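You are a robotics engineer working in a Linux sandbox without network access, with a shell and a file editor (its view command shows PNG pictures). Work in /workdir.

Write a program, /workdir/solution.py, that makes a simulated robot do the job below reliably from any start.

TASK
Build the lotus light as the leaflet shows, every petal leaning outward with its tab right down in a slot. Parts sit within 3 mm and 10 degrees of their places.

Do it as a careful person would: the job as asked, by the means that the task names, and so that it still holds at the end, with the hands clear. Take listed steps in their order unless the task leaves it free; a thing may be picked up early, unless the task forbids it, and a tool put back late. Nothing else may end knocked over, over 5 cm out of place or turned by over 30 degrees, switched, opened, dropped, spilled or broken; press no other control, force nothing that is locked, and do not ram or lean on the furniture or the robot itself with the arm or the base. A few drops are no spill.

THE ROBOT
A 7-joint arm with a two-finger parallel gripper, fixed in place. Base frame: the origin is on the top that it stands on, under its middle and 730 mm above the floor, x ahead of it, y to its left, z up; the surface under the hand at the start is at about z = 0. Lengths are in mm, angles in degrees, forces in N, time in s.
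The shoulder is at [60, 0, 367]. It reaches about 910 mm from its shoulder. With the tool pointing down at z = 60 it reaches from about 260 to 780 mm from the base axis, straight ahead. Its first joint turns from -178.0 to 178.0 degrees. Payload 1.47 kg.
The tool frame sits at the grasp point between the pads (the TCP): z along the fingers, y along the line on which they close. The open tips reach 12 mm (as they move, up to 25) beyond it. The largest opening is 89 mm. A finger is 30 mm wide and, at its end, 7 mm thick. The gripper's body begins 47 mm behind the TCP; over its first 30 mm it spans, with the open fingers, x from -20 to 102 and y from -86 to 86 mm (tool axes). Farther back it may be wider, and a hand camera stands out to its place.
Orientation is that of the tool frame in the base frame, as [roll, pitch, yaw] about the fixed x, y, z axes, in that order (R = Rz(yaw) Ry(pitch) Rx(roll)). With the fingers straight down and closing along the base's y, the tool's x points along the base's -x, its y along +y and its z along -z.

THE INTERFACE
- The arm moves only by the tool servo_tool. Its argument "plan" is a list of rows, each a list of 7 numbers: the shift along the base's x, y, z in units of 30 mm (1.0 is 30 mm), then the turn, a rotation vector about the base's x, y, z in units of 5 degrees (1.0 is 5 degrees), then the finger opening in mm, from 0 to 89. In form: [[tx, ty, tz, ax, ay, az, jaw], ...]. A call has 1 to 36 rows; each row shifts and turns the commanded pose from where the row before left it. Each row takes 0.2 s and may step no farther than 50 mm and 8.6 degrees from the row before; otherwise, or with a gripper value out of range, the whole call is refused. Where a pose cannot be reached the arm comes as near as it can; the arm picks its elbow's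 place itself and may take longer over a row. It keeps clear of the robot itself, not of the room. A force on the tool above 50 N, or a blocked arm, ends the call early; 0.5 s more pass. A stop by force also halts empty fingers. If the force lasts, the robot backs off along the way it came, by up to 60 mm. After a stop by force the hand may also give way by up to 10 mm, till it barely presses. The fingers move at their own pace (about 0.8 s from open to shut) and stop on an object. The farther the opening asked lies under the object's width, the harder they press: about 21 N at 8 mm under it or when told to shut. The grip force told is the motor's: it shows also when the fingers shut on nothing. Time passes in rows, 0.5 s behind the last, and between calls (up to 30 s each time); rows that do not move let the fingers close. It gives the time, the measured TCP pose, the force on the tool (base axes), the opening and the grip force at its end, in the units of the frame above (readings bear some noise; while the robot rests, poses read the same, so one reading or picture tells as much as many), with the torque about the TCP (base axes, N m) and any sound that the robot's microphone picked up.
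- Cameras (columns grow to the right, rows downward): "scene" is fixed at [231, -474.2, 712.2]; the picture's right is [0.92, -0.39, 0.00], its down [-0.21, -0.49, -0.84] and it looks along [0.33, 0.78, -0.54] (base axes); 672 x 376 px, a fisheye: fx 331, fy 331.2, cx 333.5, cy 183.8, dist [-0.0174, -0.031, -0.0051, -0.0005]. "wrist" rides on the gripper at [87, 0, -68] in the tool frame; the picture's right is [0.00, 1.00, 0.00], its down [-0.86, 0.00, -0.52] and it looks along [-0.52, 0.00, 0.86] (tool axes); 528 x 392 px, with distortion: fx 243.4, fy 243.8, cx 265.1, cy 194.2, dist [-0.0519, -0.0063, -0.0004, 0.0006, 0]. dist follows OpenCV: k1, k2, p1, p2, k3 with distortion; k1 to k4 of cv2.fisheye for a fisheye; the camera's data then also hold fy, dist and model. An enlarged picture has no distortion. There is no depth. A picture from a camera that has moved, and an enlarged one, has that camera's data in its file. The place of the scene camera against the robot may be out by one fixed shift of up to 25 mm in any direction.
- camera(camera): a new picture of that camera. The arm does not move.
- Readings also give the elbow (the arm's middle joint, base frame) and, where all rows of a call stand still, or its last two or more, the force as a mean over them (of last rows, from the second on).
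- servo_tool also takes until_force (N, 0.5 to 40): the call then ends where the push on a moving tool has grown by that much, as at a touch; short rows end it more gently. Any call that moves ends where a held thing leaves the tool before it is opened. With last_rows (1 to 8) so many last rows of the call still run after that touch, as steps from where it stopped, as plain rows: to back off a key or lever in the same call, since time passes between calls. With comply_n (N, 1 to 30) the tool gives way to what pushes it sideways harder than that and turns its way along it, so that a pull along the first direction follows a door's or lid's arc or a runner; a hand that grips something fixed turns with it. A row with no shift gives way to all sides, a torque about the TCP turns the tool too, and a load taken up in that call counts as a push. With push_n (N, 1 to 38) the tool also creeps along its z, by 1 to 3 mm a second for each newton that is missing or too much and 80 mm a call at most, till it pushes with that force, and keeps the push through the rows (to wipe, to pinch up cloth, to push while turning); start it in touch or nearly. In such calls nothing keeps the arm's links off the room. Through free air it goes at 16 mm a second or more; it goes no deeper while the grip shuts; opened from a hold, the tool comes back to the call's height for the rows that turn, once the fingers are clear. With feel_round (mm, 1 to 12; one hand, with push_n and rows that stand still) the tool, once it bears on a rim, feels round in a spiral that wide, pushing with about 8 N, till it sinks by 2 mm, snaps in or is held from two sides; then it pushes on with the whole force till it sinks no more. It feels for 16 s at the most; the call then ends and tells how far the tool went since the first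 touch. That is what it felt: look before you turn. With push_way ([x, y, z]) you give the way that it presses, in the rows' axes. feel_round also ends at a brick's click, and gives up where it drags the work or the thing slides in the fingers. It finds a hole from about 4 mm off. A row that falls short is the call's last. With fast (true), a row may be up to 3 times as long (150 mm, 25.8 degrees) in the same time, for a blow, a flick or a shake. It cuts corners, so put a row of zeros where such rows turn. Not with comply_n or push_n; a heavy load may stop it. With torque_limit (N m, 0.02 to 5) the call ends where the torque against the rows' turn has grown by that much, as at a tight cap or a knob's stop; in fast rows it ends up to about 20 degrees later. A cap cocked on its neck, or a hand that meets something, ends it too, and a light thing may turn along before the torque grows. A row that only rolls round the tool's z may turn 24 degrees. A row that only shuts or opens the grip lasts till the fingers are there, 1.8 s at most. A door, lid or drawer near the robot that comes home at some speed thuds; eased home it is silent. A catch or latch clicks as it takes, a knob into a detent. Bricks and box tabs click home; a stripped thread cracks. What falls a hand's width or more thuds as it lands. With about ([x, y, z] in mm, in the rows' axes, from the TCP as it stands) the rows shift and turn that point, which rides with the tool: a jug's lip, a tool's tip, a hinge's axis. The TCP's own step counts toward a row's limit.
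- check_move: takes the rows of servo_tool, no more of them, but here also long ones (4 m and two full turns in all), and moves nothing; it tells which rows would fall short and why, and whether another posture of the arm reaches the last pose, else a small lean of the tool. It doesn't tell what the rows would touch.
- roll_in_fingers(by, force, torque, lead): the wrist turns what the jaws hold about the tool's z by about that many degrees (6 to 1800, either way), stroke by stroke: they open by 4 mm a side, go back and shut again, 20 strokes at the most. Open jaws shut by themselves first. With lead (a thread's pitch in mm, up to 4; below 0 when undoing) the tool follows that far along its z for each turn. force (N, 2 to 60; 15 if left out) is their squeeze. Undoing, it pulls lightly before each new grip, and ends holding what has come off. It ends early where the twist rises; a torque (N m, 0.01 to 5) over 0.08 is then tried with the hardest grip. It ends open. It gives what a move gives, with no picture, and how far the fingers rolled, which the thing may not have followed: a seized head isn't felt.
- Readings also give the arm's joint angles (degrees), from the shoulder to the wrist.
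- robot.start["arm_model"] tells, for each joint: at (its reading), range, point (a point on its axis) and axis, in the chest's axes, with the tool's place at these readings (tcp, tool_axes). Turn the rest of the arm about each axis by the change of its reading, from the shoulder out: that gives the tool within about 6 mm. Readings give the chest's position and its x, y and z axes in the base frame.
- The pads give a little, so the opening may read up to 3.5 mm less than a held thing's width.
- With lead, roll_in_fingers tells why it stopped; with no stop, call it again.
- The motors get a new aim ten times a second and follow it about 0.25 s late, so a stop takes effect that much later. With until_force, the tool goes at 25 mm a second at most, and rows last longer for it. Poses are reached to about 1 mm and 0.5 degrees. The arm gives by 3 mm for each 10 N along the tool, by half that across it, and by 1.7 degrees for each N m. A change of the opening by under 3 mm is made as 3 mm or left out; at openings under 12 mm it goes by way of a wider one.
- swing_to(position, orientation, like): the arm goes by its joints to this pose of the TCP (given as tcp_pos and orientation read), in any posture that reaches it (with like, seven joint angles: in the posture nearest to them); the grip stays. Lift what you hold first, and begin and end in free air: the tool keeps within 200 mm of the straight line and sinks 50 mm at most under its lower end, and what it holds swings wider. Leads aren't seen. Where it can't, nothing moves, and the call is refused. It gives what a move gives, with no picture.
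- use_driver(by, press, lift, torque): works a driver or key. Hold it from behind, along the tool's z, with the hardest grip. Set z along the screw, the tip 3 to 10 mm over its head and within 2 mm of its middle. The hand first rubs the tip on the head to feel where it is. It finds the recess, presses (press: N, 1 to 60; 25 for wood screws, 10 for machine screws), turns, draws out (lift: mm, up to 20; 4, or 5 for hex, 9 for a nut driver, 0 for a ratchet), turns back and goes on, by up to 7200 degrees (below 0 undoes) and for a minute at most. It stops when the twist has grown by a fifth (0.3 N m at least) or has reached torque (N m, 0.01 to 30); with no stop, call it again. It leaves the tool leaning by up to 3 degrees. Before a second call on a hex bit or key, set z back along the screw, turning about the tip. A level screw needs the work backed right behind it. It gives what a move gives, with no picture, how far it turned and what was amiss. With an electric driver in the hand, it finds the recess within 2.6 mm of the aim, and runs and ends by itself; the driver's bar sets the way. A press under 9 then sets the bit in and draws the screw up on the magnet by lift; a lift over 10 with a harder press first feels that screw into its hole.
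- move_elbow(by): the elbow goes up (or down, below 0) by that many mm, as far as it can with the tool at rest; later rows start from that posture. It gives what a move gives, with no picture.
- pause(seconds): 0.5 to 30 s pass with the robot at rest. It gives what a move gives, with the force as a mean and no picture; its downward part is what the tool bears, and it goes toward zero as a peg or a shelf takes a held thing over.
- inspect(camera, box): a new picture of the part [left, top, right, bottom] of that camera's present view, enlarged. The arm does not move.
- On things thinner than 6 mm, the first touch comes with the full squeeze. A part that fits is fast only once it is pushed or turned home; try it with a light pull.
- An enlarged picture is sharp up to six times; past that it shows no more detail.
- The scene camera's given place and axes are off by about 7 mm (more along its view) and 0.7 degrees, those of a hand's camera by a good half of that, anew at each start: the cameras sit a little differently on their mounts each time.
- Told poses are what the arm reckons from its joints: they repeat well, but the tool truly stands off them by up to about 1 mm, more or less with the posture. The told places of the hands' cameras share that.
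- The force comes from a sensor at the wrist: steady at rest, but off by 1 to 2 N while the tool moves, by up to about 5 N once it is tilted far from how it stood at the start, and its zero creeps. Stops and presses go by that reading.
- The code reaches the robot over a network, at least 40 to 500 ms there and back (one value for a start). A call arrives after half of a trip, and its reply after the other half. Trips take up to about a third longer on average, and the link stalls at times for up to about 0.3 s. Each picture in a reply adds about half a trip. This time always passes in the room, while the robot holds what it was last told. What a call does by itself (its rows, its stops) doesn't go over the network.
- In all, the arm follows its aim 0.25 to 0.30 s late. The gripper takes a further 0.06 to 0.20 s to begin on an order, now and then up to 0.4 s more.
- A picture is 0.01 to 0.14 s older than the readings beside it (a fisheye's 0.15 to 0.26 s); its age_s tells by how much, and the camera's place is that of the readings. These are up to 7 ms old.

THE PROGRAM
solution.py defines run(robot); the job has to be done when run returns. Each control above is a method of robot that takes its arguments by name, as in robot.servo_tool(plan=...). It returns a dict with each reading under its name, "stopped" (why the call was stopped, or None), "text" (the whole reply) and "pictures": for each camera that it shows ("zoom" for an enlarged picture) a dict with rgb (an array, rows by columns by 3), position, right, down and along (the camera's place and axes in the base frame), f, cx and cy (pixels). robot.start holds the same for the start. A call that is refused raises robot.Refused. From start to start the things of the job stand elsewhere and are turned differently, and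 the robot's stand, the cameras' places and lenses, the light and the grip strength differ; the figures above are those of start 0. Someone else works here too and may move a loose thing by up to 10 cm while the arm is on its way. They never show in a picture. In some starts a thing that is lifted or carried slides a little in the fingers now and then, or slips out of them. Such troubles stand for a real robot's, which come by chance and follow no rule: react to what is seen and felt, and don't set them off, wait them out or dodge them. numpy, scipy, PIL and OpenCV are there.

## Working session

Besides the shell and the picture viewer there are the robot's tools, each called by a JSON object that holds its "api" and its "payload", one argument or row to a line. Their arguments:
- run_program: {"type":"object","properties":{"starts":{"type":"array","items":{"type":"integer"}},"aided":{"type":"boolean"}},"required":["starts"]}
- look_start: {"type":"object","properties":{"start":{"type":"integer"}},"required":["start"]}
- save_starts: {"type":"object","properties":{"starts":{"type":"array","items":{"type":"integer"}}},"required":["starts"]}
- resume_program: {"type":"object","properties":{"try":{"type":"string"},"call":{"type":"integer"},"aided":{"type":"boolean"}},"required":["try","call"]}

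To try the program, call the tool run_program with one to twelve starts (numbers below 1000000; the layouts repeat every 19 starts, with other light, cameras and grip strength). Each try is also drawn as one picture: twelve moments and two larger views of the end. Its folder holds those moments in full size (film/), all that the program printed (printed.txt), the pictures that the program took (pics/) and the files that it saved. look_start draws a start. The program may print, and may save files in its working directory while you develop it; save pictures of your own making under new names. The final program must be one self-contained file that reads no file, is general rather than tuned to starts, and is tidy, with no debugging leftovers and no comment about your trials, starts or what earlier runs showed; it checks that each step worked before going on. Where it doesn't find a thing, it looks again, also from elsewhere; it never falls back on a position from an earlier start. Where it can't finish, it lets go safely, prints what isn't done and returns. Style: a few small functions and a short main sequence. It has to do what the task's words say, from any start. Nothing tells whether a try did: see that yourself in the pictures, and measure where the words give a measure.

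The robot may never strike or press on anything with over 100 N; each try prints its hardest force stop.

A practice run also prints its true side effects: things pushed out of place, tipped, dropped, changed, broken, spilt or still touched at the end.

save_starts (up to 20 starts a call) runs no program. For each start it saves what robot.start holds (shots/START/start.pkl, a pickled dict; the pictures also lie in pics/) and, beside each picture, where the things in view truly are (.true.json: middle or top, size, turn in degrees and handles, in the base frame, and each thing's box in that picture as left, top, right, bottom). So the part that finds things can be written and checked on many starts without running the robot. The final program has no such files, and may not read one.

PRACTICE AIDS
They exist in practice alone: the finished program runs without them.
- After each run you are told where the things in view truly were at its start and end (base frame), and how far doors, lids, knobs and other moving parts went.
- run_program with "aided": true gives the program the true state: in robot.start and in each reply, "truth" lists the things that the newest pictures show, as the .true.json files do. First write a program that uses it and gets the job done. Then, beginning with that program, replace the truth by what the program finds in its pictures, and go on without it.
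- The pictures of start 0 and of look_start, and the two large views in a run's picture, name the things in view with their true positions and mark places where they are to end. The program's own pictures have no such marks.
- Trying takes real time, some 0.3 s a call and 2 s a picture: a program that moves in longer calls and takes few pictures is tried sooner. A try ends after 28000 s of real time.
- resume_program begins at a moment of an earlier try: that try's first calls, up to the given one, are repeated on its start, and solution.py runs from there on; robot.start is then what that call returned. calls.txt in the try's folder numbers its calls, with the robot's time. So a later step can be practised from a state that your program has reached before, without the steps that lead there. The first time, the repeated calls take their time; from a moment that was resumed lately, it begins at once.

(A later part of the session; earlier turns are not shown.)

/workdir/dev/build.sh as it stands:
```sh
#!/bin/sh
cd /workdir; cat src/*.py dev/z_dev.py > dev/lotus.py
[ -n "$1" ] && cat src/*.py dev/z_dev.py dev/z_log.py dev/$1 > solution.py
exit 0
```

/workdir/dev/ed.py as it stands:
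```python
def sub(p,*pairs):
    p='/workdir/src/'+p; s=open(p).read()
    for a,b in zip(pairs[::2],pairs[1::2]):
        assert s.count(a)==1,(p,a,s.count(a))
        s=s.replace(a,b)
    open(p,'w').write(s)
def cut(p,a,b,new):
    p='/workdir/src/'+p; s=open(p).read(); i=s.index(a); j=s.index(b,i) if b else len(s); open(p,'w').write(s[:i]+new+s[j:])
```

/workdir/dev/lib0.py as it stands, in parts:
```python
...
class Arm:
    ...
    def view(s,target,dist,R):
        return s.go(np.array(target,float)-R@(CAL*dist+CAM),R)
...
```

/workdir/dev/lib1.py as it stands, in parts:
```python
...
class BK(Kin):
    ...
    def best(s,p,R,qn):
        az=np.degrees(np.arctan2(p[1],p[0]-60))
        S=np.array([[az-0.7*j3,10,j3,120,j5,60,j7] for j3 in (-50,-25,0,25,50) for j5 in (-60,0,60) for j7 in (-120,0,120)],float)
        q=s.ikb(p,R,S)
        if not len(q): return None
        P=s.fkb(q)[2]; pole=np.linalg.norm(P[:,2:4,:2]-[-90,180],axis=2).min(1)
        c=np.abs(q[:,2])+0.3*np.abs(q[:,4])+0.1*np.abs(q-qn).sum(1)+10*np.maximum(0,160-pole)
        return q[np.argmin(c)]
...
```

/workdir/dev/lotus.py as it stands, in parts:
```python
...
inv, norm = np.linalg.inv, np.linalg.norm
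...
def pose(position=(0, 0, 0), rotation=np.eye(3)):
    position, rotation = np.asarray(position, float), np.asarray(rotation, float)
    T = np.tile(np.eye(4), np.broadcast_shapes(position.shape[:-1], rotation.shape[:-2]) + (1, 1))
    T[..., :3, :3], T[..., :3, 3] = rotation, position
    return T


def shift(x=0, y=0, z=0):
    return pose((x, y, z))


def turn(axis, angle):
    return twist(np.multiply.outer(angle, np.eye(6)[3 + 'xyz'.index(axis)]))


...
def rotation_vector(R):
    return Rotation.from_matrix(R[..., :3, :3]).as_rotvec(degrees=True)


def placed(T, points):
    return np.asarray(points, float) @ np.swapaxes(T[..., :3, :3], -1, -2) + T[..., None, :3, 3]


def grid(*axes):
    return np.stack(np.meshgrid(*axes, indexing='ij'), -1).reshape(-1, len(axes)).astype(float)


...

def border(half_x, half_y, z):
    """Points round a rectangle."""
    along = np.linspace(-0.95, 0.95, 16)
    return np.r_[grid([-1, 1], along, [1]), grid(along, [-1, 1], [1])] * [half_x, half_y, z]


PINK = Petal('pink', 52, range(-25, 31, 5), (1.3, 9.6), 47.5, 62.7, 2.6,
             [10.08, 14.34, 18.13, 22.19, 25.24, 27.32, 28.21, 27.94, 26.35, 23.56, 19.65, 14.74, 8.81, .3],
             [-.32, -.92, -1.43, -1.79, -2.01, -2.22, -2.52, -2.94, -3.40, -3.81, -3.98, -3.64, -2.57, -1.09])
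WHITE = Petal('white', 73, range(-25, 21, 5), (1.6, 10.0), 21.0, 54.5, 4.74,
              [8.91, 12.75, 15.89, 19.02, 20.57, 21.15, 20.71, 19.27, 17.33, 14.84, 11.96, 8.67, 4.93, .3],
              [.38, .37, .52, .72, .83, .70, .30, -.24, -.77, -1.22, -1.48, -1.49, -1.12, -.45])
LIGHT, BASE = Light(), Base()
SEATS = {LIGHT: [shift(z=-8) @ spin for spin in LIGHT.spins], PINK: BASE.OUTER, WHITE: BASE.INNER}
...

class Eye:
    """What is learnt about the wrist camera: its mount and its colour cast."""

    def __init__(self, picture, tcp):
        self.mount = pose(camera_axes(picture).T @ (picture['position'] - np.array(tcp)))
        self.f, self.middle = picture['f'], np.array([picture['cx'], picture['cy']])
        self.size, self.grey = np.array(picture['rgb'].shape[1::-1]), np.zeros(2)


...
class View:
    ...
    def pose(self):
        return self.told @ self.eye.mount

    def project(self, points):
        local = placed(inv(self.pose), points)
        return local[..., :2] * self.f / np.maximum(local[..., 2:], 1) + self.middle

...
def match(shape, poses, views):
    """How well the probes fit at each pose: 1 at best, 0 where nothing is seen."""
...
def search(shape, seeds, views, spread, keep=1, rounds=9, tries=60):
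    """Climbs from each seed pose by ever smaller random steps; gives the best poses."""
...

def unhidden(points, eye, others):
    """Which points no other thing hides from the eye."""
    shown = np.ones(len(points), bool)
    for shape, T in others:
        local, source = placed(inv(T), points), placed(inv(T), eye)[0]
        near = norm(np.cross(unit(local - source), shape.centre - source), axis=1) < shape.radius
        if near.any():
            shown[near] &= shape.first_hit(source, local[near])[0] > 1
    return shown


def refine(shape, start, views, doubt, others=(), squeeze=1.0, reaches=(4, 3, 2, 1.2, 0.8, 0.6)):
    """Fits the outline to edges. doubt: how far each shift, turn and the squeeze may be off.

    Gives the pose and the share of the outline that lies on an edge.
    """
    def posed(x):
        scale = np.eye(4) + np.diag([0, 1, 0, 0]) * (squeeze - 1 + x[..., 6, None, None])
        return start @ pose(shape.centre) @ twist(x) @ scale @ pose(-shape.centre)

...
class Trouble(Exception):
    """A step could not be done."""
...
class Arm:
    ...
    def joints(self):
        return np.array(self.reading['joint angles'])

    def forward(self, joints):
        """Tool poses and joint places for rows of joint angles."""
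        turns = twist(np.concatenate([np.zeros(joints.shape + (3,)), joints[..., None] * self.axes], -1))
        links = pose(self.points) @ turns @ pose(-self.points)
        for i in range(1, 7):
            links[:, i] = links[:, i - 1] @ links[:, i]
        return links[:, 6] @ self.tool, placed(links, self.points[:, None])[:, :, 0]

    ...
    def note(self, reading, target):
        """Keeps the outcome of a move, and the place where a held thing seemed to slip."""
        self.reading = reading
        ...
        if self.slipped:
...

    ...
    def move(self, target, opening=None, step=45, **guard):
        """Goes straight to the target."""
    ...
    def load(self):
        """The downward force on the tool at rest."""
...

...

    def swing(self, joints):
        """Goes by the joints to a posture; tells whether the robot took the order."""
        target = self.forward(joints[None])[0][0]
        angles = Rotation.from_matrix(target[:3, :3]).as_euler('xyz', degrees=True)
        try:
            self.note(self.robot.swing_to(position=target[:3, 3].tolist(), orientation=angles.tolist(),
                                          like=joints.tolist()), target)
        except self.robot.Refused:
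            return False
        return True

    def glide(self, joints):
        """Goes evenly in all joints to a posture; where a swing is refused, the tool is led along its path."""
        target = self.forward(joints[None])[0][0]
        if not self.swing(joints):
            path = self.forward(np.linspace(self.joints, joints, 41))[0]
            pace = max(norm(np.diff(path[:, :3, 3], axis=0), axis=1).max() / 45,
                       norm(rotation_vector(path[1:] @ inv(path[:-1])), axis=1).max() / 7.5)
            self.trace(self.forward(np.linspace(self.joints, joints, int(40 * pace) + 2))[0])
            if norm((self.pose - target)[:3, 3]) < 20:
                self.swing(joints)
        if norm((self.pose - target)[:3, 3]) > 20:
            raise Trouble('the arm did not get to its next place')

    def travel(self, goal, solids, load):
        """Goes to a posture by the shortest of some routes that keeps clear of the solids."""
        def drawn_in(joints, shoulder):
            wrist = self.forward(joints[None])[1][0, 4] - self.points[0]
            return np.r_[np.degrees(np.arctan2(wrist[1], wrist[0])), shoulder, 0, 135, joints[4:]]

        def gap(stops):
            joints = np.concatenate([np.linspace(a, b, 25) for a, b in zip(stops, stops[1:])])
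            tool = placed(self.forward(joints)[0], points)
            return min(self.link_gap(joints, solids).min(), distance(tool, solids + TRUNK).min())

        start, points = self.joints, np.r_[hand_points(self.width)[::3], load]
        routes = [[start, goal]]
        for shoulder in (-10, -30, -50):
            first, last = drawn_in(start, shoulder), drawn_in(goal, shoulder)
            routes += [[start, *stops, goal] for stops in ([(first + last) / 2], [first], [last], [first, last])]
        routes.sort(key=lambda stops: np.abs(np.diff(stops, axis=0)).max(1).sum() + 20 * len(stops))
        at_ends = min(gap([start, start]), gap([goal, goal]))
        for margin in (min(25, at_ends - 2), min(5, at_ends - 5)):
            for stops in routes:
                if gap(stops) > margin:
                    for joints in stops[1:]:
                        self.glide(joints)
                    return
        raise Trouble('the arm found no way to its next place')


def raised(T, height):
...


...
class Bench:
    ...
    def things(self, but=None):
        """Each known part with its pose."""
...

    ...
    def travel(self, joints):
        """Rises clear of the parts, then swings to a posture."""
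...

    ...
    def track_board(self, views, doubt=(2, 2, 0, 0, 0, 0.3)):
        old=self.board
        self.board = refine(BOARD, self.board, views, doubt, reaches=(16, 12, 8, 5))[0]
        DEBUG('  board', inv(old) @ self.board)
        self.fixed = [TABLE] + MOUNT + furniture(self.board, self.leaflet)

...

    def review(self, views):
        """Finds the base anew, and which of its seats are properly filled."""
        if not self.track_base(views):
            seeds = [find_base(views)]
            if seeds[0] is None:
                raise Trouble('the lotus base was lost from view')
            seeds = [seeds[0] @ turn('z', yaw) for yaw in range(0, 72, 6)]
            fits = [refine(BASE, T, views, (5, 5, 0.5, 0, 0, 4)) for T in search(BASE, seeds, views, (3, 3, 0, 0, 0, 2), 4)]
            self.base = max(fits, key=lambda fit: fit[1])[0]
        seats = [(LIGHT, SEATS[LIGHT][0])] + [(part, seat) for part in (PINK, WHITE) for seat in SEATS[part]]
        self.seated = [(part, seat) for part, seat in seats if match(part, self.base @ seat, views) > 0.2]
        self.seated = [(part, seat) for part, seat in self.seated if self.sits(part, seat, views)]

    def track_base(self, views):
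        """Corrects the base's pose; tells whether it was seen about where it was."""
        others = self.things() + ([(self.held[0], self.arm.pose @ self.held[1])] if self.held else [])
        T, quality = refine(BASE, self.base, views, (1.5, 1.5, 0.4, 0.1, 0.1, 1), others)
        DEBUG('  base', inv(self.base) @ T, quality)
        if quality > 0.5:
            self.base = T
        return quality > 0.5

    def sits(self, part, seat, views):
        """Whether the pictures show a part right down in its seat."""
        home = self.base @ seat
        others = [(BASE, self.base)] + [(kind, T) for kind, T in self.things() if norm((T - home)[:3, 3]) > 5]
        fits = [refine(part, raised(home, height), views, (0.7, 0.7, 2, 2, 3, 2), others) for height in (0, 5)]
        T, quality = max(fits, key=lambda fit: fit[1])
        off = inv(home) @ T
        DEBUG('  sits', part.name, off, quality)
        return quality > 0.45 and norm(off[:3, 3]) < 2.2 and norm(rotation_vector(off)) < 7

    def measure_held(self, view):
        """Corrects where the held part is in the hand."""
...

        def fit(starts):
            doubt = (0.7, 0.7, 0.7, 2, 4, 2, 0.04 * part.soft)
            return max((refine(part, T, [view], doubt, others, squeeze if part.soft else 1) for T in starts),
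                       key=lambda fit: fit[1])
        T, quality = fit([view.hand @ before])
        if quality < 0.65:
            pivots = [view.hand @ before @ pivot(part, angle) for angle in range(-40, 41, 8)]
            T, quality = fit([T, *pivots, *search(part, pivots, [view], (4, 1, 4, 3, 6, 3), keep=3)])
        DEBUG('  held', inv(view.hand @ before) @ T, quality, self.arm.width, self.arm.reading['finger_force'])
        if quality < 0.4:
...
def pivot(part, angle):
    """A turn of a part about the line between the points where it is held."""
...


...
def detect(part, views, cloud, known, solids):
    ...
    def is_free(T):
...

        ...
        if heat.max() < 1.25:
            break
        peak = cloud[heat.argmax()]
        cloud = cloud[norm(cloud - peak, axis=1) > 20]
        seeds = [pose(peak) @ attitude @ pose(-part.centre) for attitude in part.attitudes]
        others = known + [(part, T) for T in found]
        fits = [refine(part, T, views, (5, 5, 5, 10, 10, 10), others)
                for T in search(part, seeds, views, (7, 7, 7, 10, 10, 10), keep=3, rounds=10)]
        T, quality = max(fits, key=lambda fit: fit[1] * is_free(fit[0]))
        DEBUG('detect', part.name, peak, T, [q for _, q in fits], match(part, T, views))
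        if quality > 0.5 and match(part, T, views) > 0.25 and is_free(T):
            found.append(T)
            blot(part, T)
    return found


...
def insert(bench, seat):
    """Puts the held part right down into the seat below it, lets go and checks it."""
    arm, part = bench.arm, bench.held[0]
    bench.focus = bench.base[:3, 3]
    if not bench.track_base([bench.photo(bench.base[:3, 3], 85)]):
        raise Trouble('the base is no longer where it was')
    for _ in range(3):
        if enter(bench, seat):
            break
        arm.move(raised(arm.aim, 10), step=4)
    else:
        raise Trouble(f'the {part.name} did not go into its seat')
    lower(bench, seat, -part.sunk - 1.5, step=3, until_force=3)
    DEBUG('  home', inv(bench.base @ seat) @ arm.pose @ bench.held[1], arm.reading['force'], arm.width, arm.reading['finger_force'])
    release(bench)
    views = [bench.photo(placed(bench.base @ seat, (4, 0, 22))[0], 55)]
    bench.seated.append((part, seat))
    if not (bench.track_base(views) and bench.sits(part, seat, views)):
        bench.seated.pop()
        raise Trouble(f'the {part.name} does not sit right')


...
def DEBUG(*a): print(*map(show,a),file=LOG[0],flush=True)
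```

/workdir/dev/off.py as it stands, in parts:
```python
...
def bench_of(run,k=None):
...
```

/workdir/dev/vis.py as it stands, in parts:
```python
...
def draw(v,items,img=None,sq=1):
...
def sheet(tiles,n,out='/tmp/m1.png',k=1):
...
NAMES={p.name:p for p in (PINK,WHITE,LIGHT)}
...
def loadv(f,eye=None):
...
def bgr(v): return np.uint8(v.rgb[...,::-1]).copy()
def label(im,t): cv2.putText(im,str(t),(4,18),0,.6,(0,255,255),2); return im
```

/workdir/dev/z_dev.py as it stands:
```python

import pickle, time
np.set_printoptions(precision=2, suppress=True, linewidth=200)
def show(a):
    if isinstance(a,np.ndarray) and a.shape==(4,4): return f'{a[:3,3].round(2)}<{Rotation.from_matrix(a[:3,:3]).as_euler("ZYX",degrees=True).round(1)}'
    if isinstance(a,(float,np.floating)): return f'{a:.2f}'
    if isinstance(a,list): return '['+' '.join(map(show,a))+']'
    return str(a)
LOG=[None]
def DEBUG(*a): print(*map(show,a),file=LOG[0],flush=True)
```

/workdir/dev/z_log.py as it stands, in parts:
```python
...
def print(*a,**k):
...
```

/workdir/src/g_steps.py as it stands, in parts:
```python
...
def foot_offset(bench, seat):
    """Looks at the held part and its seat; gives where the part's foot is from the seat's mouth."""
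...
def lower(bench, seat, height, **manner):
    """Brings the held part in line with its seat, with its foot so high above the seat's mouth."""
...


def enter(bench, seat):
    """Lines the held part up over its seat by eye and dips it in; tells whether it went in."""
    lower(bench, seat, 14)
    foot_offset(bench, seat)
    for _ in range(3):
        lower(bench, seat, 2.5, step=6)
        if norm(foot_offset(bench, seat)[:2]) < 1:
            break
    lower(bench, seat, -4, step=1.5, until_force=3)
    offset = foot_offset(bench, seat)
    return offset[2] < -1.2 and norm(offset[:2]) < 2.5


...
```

```bash
cd /workdir/dev; python - <<'E'
from ed import *
cut('d_arm.py','    def swing(self','    def travel(','''    def swing(self, joints):
        """Goes by the joints to a posture; tells whether the robot took the order."""
        target = self.forward(joints[None])[0][0]
        angles = Rotation.from_matrix(target[:3, :3]).as_euler('xyz', degrees=True)
        try:
            self.note(self.robot.swing_to(position=target[:3, 3].tolist(), orientation=angles.tolist(),
                                          like=joints.tolist()), target)
        except self.robot.Refused:
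            return False
        if norm((self.pose - target)[:3, 3]) > 20 and not self.slipped:
            raise Trouble('the arm was stopped on its way')
        return not self.slipped

    def glide(self, start, goal):
        """Goes evenly in all joints from posture to posture, by swings short enough to keep to that path."""
        way = np.abs(goal - start).max()
        if way > 90 or not self.swing(goal):
            if way < 10:
                raise Trouble('the arm did not get to its next place')
            self.glide(start, (start + goal) / 2)
            self.glide((start + goal) / 2, goal)

''')
sub('d_arm.py','''                    for joints in stops[1:]:
                        self.glide(joints)
''','''                    for leg in zip(stops, stops[1:]):
                        self.glide(*leg)
''')
sub('b_model.py','''def border(''','''class Flower(Shape):
    """The base and the parts seated in it, as one thing."""

    def __init__(self, seated):
        self.members = [(BASE, np.eye(4))] + seated
        super().__init__([(colour, placed(T, points), weight)
                          for shape, T in self.members for colour, points, weight in shape.probes])

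    def outline(self, eye):
        found = []
        for shape, T in self.members:
            points, sides, colours = shape.outline(placed(inv(T), eye)[0])
            points, sides = placed(T, points), sides @ T[:3, :3].T
            shown = unhidden(points + 0.3 * sides, eye, [other for other in self.members if other[1] is not T])
            found.append((points[shown], sides[shown], colours[shown]))
        return [np.concatenate(column) for column in zip(*found)]


def border(''')
cut('e_job.py','    def review(','    def sits(','''    def review(self, views):
        """Finds the base anew, and which of its seats are properly filled."""
        if not self.track_base(views):
            flower, around = Flower(self.seated), grid(range(-120, 121, 15), range(-120, 121, 15), [0])
            seeds = np.concatenate([pose(around) @ self.base @ turn('z', yaw) for yaw in range(-36, 36, 9)])
            seeds = search(flower, seeds[np.argsort(-match(flower, seeds, views))[:8]], views, (6, 6, 0, 0, 0, 4), 3)
            T, quality = max((refine(flower, T, views, (5, 5, 0.5, 0, 0, 4)) for T in seeds), key=lambda fit: fit[1])
            DEBUG('  found base', inv(self.base) @ T, quality)
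            if quality < 0.4:
                raise Trouble('the lotus base was lost from view')
            self.base = T
        seats = [(LIGHT, SEATS[LIGHT][0])] + [(part, seat) for part in (PINK, WHITE) for seat in SEATS[part]]
        self.seated = [(part, seat) for part, seat in seats if match(part, self.base @ seat, views) > 0.2]
        self.seated = [(part, seat) for part, seat in self.seated if self.sits(part, seat, views)]

    def track_base(self, views):
        """Corrects the base's pose by its own edges, else by those of its parts; tells whether it was seen."""
        held = [(self.held[0], self.arm.pose @ self.held[1])] if self.held else []
        for shape, others in ((BASE, self.things()), (Flower(self.seated), self.loose)):
            T, quality = refine(shape, self.base, views, (1.5, 1.5, 0.4, 0.1, 0.1, 1), others + held)
            DEBUG('  base', inv(self.base) @ T, quality)
            if quality > 0.55:
                self.base = T
                return True
        return False

''')
sub('e_job.py','''        def fit(starts):
            doubt = (0.7, 0.7, 0.7, 2, 4, 2, 0.04 * part.soft)
            return max((refine(part, T, [view], doubt, others, squeeze if part.soft else 1) for T in starts),
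                       key=lambda fit: fit[1])
        T, quality = fit([view.hand @ before])
        if quality < 0.65:
            pivots = [view.hand @ before @ pivot(part, angle) for angle in range(-40, 41, 8)]
            T, quality = fit([T, *pivots, *search(part, pivots, [view], (4, 1, 4, 3, 6, 3), keep=3)])
''','''        def fit(start, reaches=REACHES, favour=0.0):
            doubt = (0.7, 0.7, 0.7, 2, 4, 2, 0.04 * part.soft)
            T, quality = refine(part, start, [view], doubt, others, squeeze if part.soft else 1, reaches)
            return T, quality + favour
        fits = [fit(view.hand @ before, REACHES[-3:], 0.03), fit(view.hand @ before)]
        if best(fits)[1] < 0.65:
            pivots = [view.hand @ before @ pivot(part, angle) for angle in range(-40, 41, 8)]
            fits += map(fit, [*pivots, *search(part, pivots, [view], (4, 1, 4, 3, 6, 3), keep=3)])
        T, quality = best(fits)
''',
'''T, quality = max(fits, key=lambda fit: fit[1])
        off''','''T, quality = best(fits)
        off''',
'''max((refine(flower, T, views, (5, 5, 0.5, 0, 0, 4)) for T in seeds), key=lambda fit: fit[1])''','''best(refine(flower, T, views, (5, 5, 0.5, 0, 0, 4)) for T in seeds)''',
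'''max(fits, key=lambda fit: fit[1] * is_free(fit[0]))''','''best((T, quality * is_free(T)) for T, quality in fits)''',
''' > 0.25 and is_free(T):''',''' > 0.25:''',
'''        old=self.board
''','''''','''        DEBUG('  board', inv(old) @ self.board)
''','')
sub('c_vision.py','reaches=(4, 3, 2, 1.2, 0.8, 0.6)):','reaches=REACHES):',
'''class Eye:''','''REACHES = (4, 3, 2, 1.2, 0.8, 0.6)


class Eye:''',
'''def unhidden(''','''def best(scored):
    return max(scored, key=lambda pair: pair[1])


def unhidden(''')
sub('g_steps.py','''    if not (bench.track_base(views) and bench.sits(part, seat, views)):''','''    bench.track_base(views)
    if not bench.sits(part, seat, views):''')
E
./build.sh
cat > t20.py <<'E'
from off import *
import lotus
lotus.DEBUG=lambda *a:None
run=sys.argv[1]; b=bench_of(run); H=None; out=[]
n=len(glob.glob(b.dir+'/v*.pkl')); lo,hi=(map(int,sys.argv[2].split('-')) if len(sys.argv)>2 else (1,n))
for k in range(lo,hi+1):
    d=pickle.load(open(f'{b.dir}/v{k:03d}.pkl','rb'))
    if not d['held']:
        if H is not None and out: print(' '.join(out)); out=[]
        H=None; continue
    b=bench_of(run,k)
    if b.view.f<500 or norm(d['point']-placed(b.view.hand@b.held[1],(0,0,0))[0])>45: continue
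    if H is not None: b.held=(b.held[0],H)
    else: out.append(f'{k} {b.held[0].colour} w{b.view.width:.0f}:')
    H0=b.held[1]; q=[]; lotus.DEBUG=lambda *a:q.append(a[2]); b.arm.reading['finger_force']=0
    try: b.measure_held(b.view)
    except Trouble: pass
    H=b.held[1]; z=(inv(b.base)@b.view.hand@H)[2,3]-b.held[0].tab
    out.append(f'[z{z:.0f} {rotation_vector(inv(H0)@H)[1]:+.1f} {q[0]:.2f}]')
print(' '.join(out))
E
python t20.py 027_start0 1-182
```

```text
15 candle w38: [z131 -0.1 0.67] [z14 -0.1 0.78] [z3 +0.1 0.79] [z-4 +0.1 0.81]
26 pink w56: [z112 +1.7 0.80] [z14 -0.2 0.86] [z3 -0.1 0.73] [z-1 +1.4 0.73] [z14 -0.6 0.86] [z3 -0.0 0.74] [z-4 +0.5 0.76]
37 pink w56: [z112 +1.6 0.81] [z14 -0.0 0.79] [z3 +0.1 0.67] [z2 -0.0 0.68] [z1 -0.2 0.66] [z1 +0.8 0.67] [z12 +0.2 0.71] [z2 -0.1 0.68] [z3 +0.0 0.67] [z2 +0.0 0.67] [z1 +0.3 0.68] [z13 +0.1 0.77] [z3 -0.1 0.68] [z1 -0.2 0.66] [z1 +0.7 0.66] [z15 +0.1 0.77] [z3 +0.1 0.66] [z2 +0.1 0.67] [z3 -0.1 0.66] [z1 +1.9 0.66] [z14 +0.1 0.74] [z3 -0.1 0.67] [z1 +0.3 0.74] [z3 -0.1 0.68] [z0 +2.2 0.66] [z14 +0.3 0.73] [z3 -0.2 0.66] [z0 +0.1 0.69] [z3 +0.5 0.68] [z0 +0.5 0.65]
80 pink w56: [z113 +2.1 0.77] [z14 -0.0 0.75] [z2 +0.2 0.68] [z1 +0.9 0.68] [z14 -0.4 0.77] [z3 +0.1 0.68] [z2 +2.6 0.73] [z3 +0.1 0.71] [z-3 +1.7 0.76]
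93 pink w48: [z110 +1.5 0.84] [z14 -0.1 0.93] [z3 -0.0 0.85] [z-4 +1.5 0.83]
101 pink w48: [z111 +0.3 0.87] [z14 -0.0 0.91] [z3 -0.1 0.87] [z-3 +1.1 0.83]
109 pink w48: [z133 +0.1 0.79] [z14 +0.3 0.89] [z3 +0.2 0.88] [z-2 +2.2 0.86]
120 white w34: [z108 +1.2 0.82] [z14 -0.1 0.81] [z2 +0.3 0.68] [z-4 +1.6 0.67]
128 white w34: [z108 +1.0 0.87] [z14 -0.1 0.91] [z2 +0.1 0.91] [z-5 +0.1 0.86]
136 white w34: [z108 +0.9 0.85] [z14 -0.1 0.88] [z2 +0.3 0.84] [z-4 +0.9 0.80]
144 white w34: [z107 +0.4 0.88] [z14 +0.1 0.86] [z2 +0.1 0.82] [z2 +0.1 0.82] [z-4 +0.4 0.81]
162 white w34: [z132 +0.2 0.85]
168 white w34: [z129 -0.2 0.85] [z14 -0.5 0.82] [z2 -0.1 0.77] [z1 -0.3 0.76] [z14 +0.2 0.85] [z2 +0.1 0.80] [z1 -0.7 0.76] [z14 -0.1 0.84] [z2 +0.4 0.81] [z-4 +1.6 0.75]
```

```bash
cd /workdir/dev; python - <<'E'
from ed import *
sub('g_steps.py','''    """Lines the held part up over its seat by eye and dips it in; tells whether it went in."""
    lower(bench, seat, 14)
    foot_offset(bench, seat)
    for _ in range(3):
        lower(bench, seat, 2.5, step=6)
        if norm(foot_offset(bench, seat)[:2]) < 1:
''','''    """Lines the held part up over its seat by eye and dips it in; tells whether it went in."""
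    for _ in range(3):
        lower(bench, seat, 2.5, step=6)
        if norm(foot_offset(bench, seat)[:2]) < 0.9:
''','''    for _ in range(3):
        if enter(bench, seat):
            break
        arm.move(raised(arm.aim, 10), step=4)
    else:
''','''    lower(bench, seat, 14)
    foot_offset(bench, seat)
    for outward in (-0.2, -0.9, 0.5, -0.2):
        if enter(bench, seat @ shift(outward)):
            break
        arm.move(raised(arm.aim, 6), step=3)
    else:
''')
E
./build.sh z_full.py; cat > res.sh <<'E'
#!/bin/sh
for r in "$@"; do for d in /workdir/runs/$r*; do echo "== $(basename $d): picks $(grep -c PICK $d/log.txt) laydowns $(grep -c 'place.*None' $d/log.txt) rigid $(grep '  home' $d/log.txt | awk '$NF>12' | wc -l) dips $(grep -c 'move.*short by.* [3-9]\.[0-9 ]*\] stopped.*changed' $d/log.txt) swingF $(grep -c 'SWING False' $d/log.txt)"; grep -n "!!\|SWING True\|blocked\|would meet\|reach False" $d/log.txt | cut -c1-150; done; done
E
chmod +x res.sh
```

```text
(no output)
```

{"api": "run_program", "payload": {
  "starts": [1,2,3,4]
}}

```text
start 1: the program ran to its end; ended at 437 s after 337 calls; force stops 0; side effects: none; picture: runs/028_start1/film.png
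truly, at the start (base frame, mm): electric tea light middle [618.0, -61.0, 25.0], turned -45.0 degrees; pink lotus petal middle [160.0, 156.0, 40.0], turned -45.0 degrees; pink lotus petal middle [204.0, 212.0, 22.0], turned -170.0 degrees; pink lotus petal middle [288.0, 284.0, 40.0], turned -45.0 degrees; pink lotus petal middle [270.0, 110.0, 40.0], turned -45.0 degrees; pink lotus petal middle [334.0, 174.0, 40.0], turned -45.0 degrees; white lotus petal middle [545.0, -378.0, 4.0], turned -108.0 degrees; white lotus petal middle [710.0, -266.0, 45.0], turned -45.0 degrees; white lotus petal middle [819.0, -144.0, 9.0], turned 35.0 degrees; white lotus petal middle [607.0, -227.0, 45.0], turned -45.0 degrees; white lotus petal middle [671.0, -163.0, 45.0], turned -45.0 degrees; lotus base middle [452.0, -43.0, 16.0], turned -45.0 degrees; lotus project board middle [477.0, -18.0, 11.0], turned -45.0 degrees
truly, at the end (base frame, mm): electric tea light middle [452.0, -43.0, 37.0], turned -69.0 degrees; pink lotus petal middle [160.0, 156.0, 40.0], turned -45.0 degrees; pink lotus petal middle [398.0, -97.0, 44.0], turned -135.0 degrees; pink lotus petal middle [487.0, -110.0, 44.0], turned -63.0 degrees; pink lotus petal middle [527.0, -30.0, 44.0], turned 9.0 degrees; pink lotus petal middle [463.0, 32.0, 44.0], turned 81.0 degrees; white lotus petal middle [545.0, -378.0, 4.0], turned -108.0 degrees; white lotus petal middle [710.0, -266.0, 45.0], turned -45.0 degrees; white lotus petal middle [819.0, -144.0, 9.0], turned 35.0 degrees; white lotus petal middle [607.0, -227.0, 45.0], turned -45.0 degrees; white lotus petal middle [671.0, -163.0, 45.0], turned -45.0 degrees
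Looking again: no way was found to take hold of a pink petal.
Looking again: no way was found to take hold of a pink petal.
Looking again: no way was found to take hold of a pink petal.
Looking again: no way was found to take hold of a pink petal.
Looking again: no way was found to take hold of a pink petal.
Looking again: no way was found to take hold of a pink petal.
Looking again: no way was found to take hold of a pink petal.
Looking again: no way was found to take hold of a pink petal.
Looking again: no way was found to take hold of a pink petal.
Looking again: no way was found to take hold of a pink petal.
Not in place: pink petal, white petal, white petal, white petal, white petal, white petal.

start 2: the program ran to its end; ended at 437 s after 313 calls; force stops 0; side effects: none; picture: runs/028_start2/film.png
truly, at the start (base frame, mm): electric tea light middle [393.0, -205.0, 25.0], turned -139.0 degrees; pink lotus petal middle [224.0, 297.0, 40.0], turned -90.0 degrees; pink lotus petal middle [323.0, 292.0, 21.0], turned 52.0 degrees; pink lotus petal middle [404.0, 297.0, 40.0], turned -90.0 degrees; pink lotus petal middle [269.0, 187.0, 40.0], turned -90.0 degrees; pink lotus petal middle [359.0, 187.0, 40.0], turned -90.0 degrees; white lotus petal middle [224.0, -390.0, 45.0], turned -90.0 degrees; white lotus petal middle [314.0, -390.0, 45.0], turned -90.0 degrees; white lotus petal middle [504.0, -332.0, 6.0], turned 57.0 degrees; white lotus petal middle [269.0, -290.0, 45.0], turned -90.0 degrees; white lotus petal middle [359.0, -290.0, 45.0], turned -90.0 degrees; lotus leaflet middle [595.0, -59.0, 133.0], turned -89.0 degrees; lotus project board middle [324.0, -50.0, 11.0], turned -90.0 degrees; lotus base middle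 [289.0, -50.0, 16.0], turned -90.0 degrees
truly, at the end (base frame, mm): electric tea light middle [290.0, -50.0, 37.0], turned -84.0 degrees; pink lotus petal middle [351.0, -95.0, 44.0], turned -36.0 degrees; pink lotus petal middle [323.0, 292.0, 21.0], turned 52.0 degrees; pink lotus petal middle [266.0, 22.0, 44.0], turned 108.0 degrees; pink lotus petal middle [350.0, -5.0, 44.0], turned 36.0 degrees; pink lotus petal middle [266.0, -122.0, 44.0], turned -108.0 degrees; white lotus petal middle [224.0, -390.0, 45.0], turned -90.0 degrees; white lotus petal middle [314.0, -390.0, 45.0], turned -90.0 degrees; white lotus petal middle [503.0, -332.0, 6.0], turned 57.0 degrees; white lotus petal middle [269.0, -290.0, 45.0], turned -90.0 degrees; white lotus petal middle [359.0, -290.0, 45.0], turned -90.0 degrees
Looking again: no way was found to take hold of a pink petal.
Looking again: no way was found to take hold of a pink petal.
Looking again: no way was found to take hold of a pink petal.
Looking again: no way was found to take hold of a pink petal.
Looking again: no way was found to take hold of a pink petal.
Looking again: no way was found to take hold of a pink petal.
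Looking again: no way was found to take hold of a pink petal.
Looking again: no way was found to take hold of a pink petal.
Looking again: no way was found to take hold of a pink petal.
Looking again: no way was found to take hold of a pink petal.
Not in place: pink petal, white petal, white petal, white petal, white petal, white petal.

start 3: the program ran to its end; ended at 440 s after 244 calls; force stops 0; side effects: none; picture: runs/028_start3/film.png
truly, at the start (base frame, mm): electric tea light middle [648.0, -94.0, 25.0], turned 42.0 degrees; pink lotus petal middle [160.0, 156.0, 40.0], turned -45.0 degrees; pink lotus petal middle [229.0, 190.0, 10.0], turned -156.0 degrees; pink lotus petal middle [304.0, 318.0, 13.0], turned 94.0 degrees; pink lotus petal middle [270.0, 110.0, 40.0], turned -45.0 degrees; pink lotus petal middle [334.0, 174.0, 40.0], turned -45.0 degrees; white lotus petal middle [646.0, -329.0, 45.0], turned -45.0 degrees; white lotus petal middle [710.0, -266.0, 45.0], turned -45.0 degrees; white lotus petal middle [774.0, -202.0, 45.0], turned -45.0 degrees; white lotus petal middle [607.0, -227.0, 45.0], turned -45.0 degrees; white lotus petal middle [671.0, -163.0, 45.0], turned -45.0 degrees; lotus base middle [452.0, -43.0, 16.0], turned -45.0 degrees; lotus project board middle [477.0, -18.0, 11.0], turned -45.0 degrees; lotus leaflet middle [668.0, 172.0, 133.0], turned -46.0 degrees
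truly, at the end (base frame, mm): electric tea light middle [452.0, -44.0, 37.0], turned 6.0 degrees; pink lotus petal middle [160.0, 156.0, 40.0], turned -45.0 degrees; pink lotus petal middle [229.0, 190.0, 10.0], turned -156.0 degrees; pink lotus petal middle [304.0, 318.0, 13.0], turned 94.0 degrees; pink lotus petal middle [527.0, -32.0, 44.0], turned 9.0 degrees; pink lotus petal middle [486.0, -111.0, 44.0], turned -63.0 degrees; white lotus petal middle [646.0, -329.0, 45.0], turned -45.0 degrees; white lotus petal middle [710.0, -266.0, 45.0], turned -45.0 degrees; white lotus petal middle [774.0, -202.0, 45.0], turned -45.0 degrees; white lotus petal middle [607.0, -227.0, 45.0], turned -45.0 degrees; white lotus petal middle [671.0, -163.0, 45.0], turned -45.0 degrees
Looking again: no way was found to take hold of a pink petal.
Looking again: no way was found to take hold of a pink petal.
Looking again: no way was found to take hold of a pink petal.
Looking again: no way was found to take hold of a pink petal.
Looking again: no way was found to take hold of a pink petal.
Looking again: no way was found to take hold of a pink petal.
Looking again: no way was found to take hold of a pink petal.
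Looking again: no way was found to take hold of a pink petal.
Looking again: no way was found to take hold of a pink petal.
Looking again: no way was found to take hold of a pink petal.
Not in place: pink petal, pink petal, pink petal, white petal, white petal, white petal, white petal, white petal.

start 4: the program ran to its end; ended at 470 s after 300 calls; force stops 0; side effects: none; picture: runs/028_start4/film.png
truly, at the start (base frame, mm): electric tea light middle [378.0, 204.0, 25.0], turned -89.0 degrees; pink lotus petal middle [-52.0, 368.0, 40.0], turned -45.0 degrees; pink lotus petal middle [12.0, 432.0, 40.0], turned -45.0 degrees; pink lotus petal middle [109.0, 508.0, 10.0], turned 20.0 degrees; pink lotus petal middle [54.0, 317.0, 16.0], turned 71.0 degrees; pink lotus petal middle [121.0, 386.0, 40.0], turned -45.0 degrees; white lotus petal middle [371.0, -132.0, 9.0], turned 178.0 degrees; white lotus petal middle [498.0, -54.0, 45.0], turned -45.0 degrees; white lotus petal middle [561.0, 10.0, 45.0], turned -45.0 degrees; white lotus petal middle [342.0, -51.0, 10.0], turned -137.0 degrees; white lotus petal middle [459.0, 49.0, 45.0], turned -45.0 degrees; lotus base middle [240.0, 169.0, 16.0], turned -45.0 degrees
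truly, at the end (base frame, mm): electric tea light middle [240.0, 170.0, 37.0], turned -103.0 degrees; pink lotus petal middle [314.0, 183.0, 44.0], turned 10.0 degrees; pink lotus petal middle [251.0, 246.0, 44.0], turned 82.0 degrees; pink lotus petal middle [172.0, 204.0, 44.0], turned 154.0 degrees; pink lotus petal middle [54.0, 317.0, 16.0], turned 71.0 degrees; pink lotus petal middle [275.0, 103.0, 44.0], turned -62.0 degrees; white lotus petal middle [371.0, -132.0, 9.0], turned 178.0 degrees; white lotus petal middle [498.0, -54.0, 45.0], turned -45.0 degrees; white lotus petal middle [561.0, 10.0, 45.0], turned -45.0 degrees; white lotus petal middle [342.0, -51.0, 10.0], turned -137.0 degrees; white lotus petal middle [459.0, 49.0, 45.0], turned -45.0 degrees; lotus base middle [240.0, 170.0, 16.0], turned -44.0 degrees; lotus project board middle [264.0, 194.0, 11.0], turned -45.0 degrees
Looking again: no way was found to take hold of a pink petal.
Looking again: no way was found to take hold of a pink petal.
Looking again: no way was found to take hold of a pink petal.
Looking again: no way was found to take hold of a pink petal.
Looking again: no way was found to take hold of a pink petal.
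Looking again: no way was found to take hold of a pink petal.
Looking again: no way was found to take hold of a pink petal.
Looking again: no way was found to take hold of a pink petal.
Looking again: no way was found to take hold of a pink petal.
Looking again: no way was found to take hold of a pink petal.
Not in place: pink petal, white petal, white petal, white petal, white petal, white petal.
```

```bash
cd /workdir; dev/res.sh 028 | grep -v "no way\|Not in"; python - <<'E'
import sys; sys.path.insert(0,'dev')
from vis import *
t=[]
for s in (1,2,3,4):
    fs=sorted(glob.glob(f'runs/028_start{s}/v*.pkl'))
    for f in fs[-2:]:
        v=loadv(f); t.append(label(draw(v,[(NAMES[k],T) for k,T in v.d['things']]),s))
sheet(t,4,k=.85)
E
```

```text
== 028_start1: picks 5 laydowns 0 rigid 3 dips 0 swingF 6
== 028_start2: picks 5 laydowns 0 rigid 2 dips 0 swingF 4
== 028_start3: picks 3 laydowns 0 rigid 3 dips 0 swingF 2
== 028_start4: picks 5 laydowns 0 rigid 2 dips 0 swingF 4
```

View /tmp/m1.png

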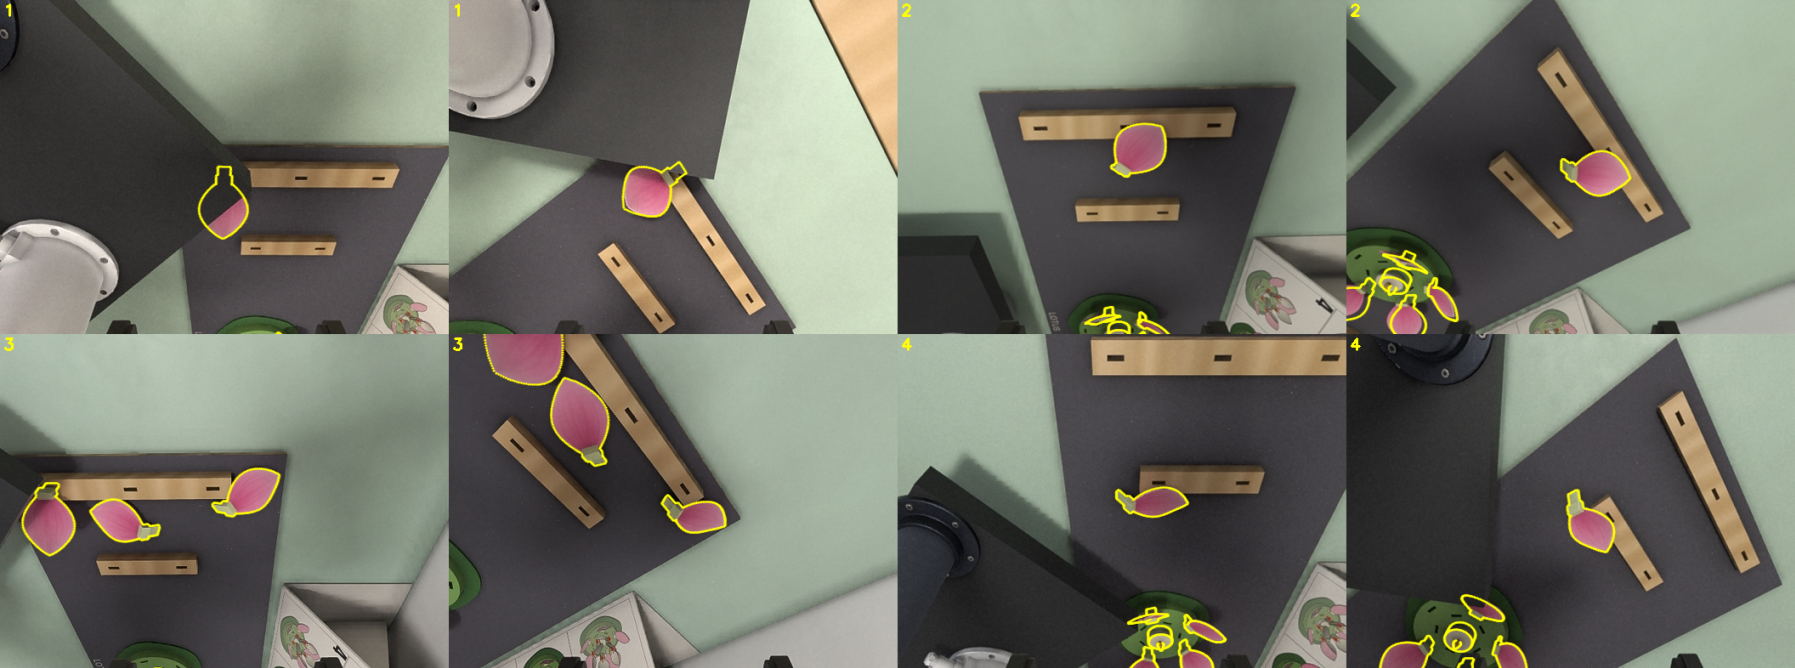

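```bash
cd /workdir; python - <<'E'
import sys; sys.path.insert(0,'dev')
from vis import *
t=[]
def edge(v,im,z,col):
    for a,b in (((141,-137),(141,219)),((141,219),(-170,219)),((141,-137),(-170,-137))):
        P=np.c_[np.linspace(a,b,60),np.full(60,z)]
        for u in v.project(P):
            if np.abs(u).max()<3000: cv2.circle(im,tuple(int(k) for k in u),1,col,-1)
for s,i in ((4,-2),(1,-1),(1,-3),(2,-2),(3,-3),(3,-2)):
    fs=sorted(glob.glob(f'runs/028_start{s}/v*.pkl'))
    v=loadv(fs[i]); im=np.uint8(255*(bgr(v)/255.)**0.55); edge(v,im,104,(0,255,255)); edge(v,im,64,(0,0,255)); edge(v,im,0,(255,0,0)); t.append(label(im,s))
sheet(t,3,k=1.1)
E
```

```text
(no output)
```

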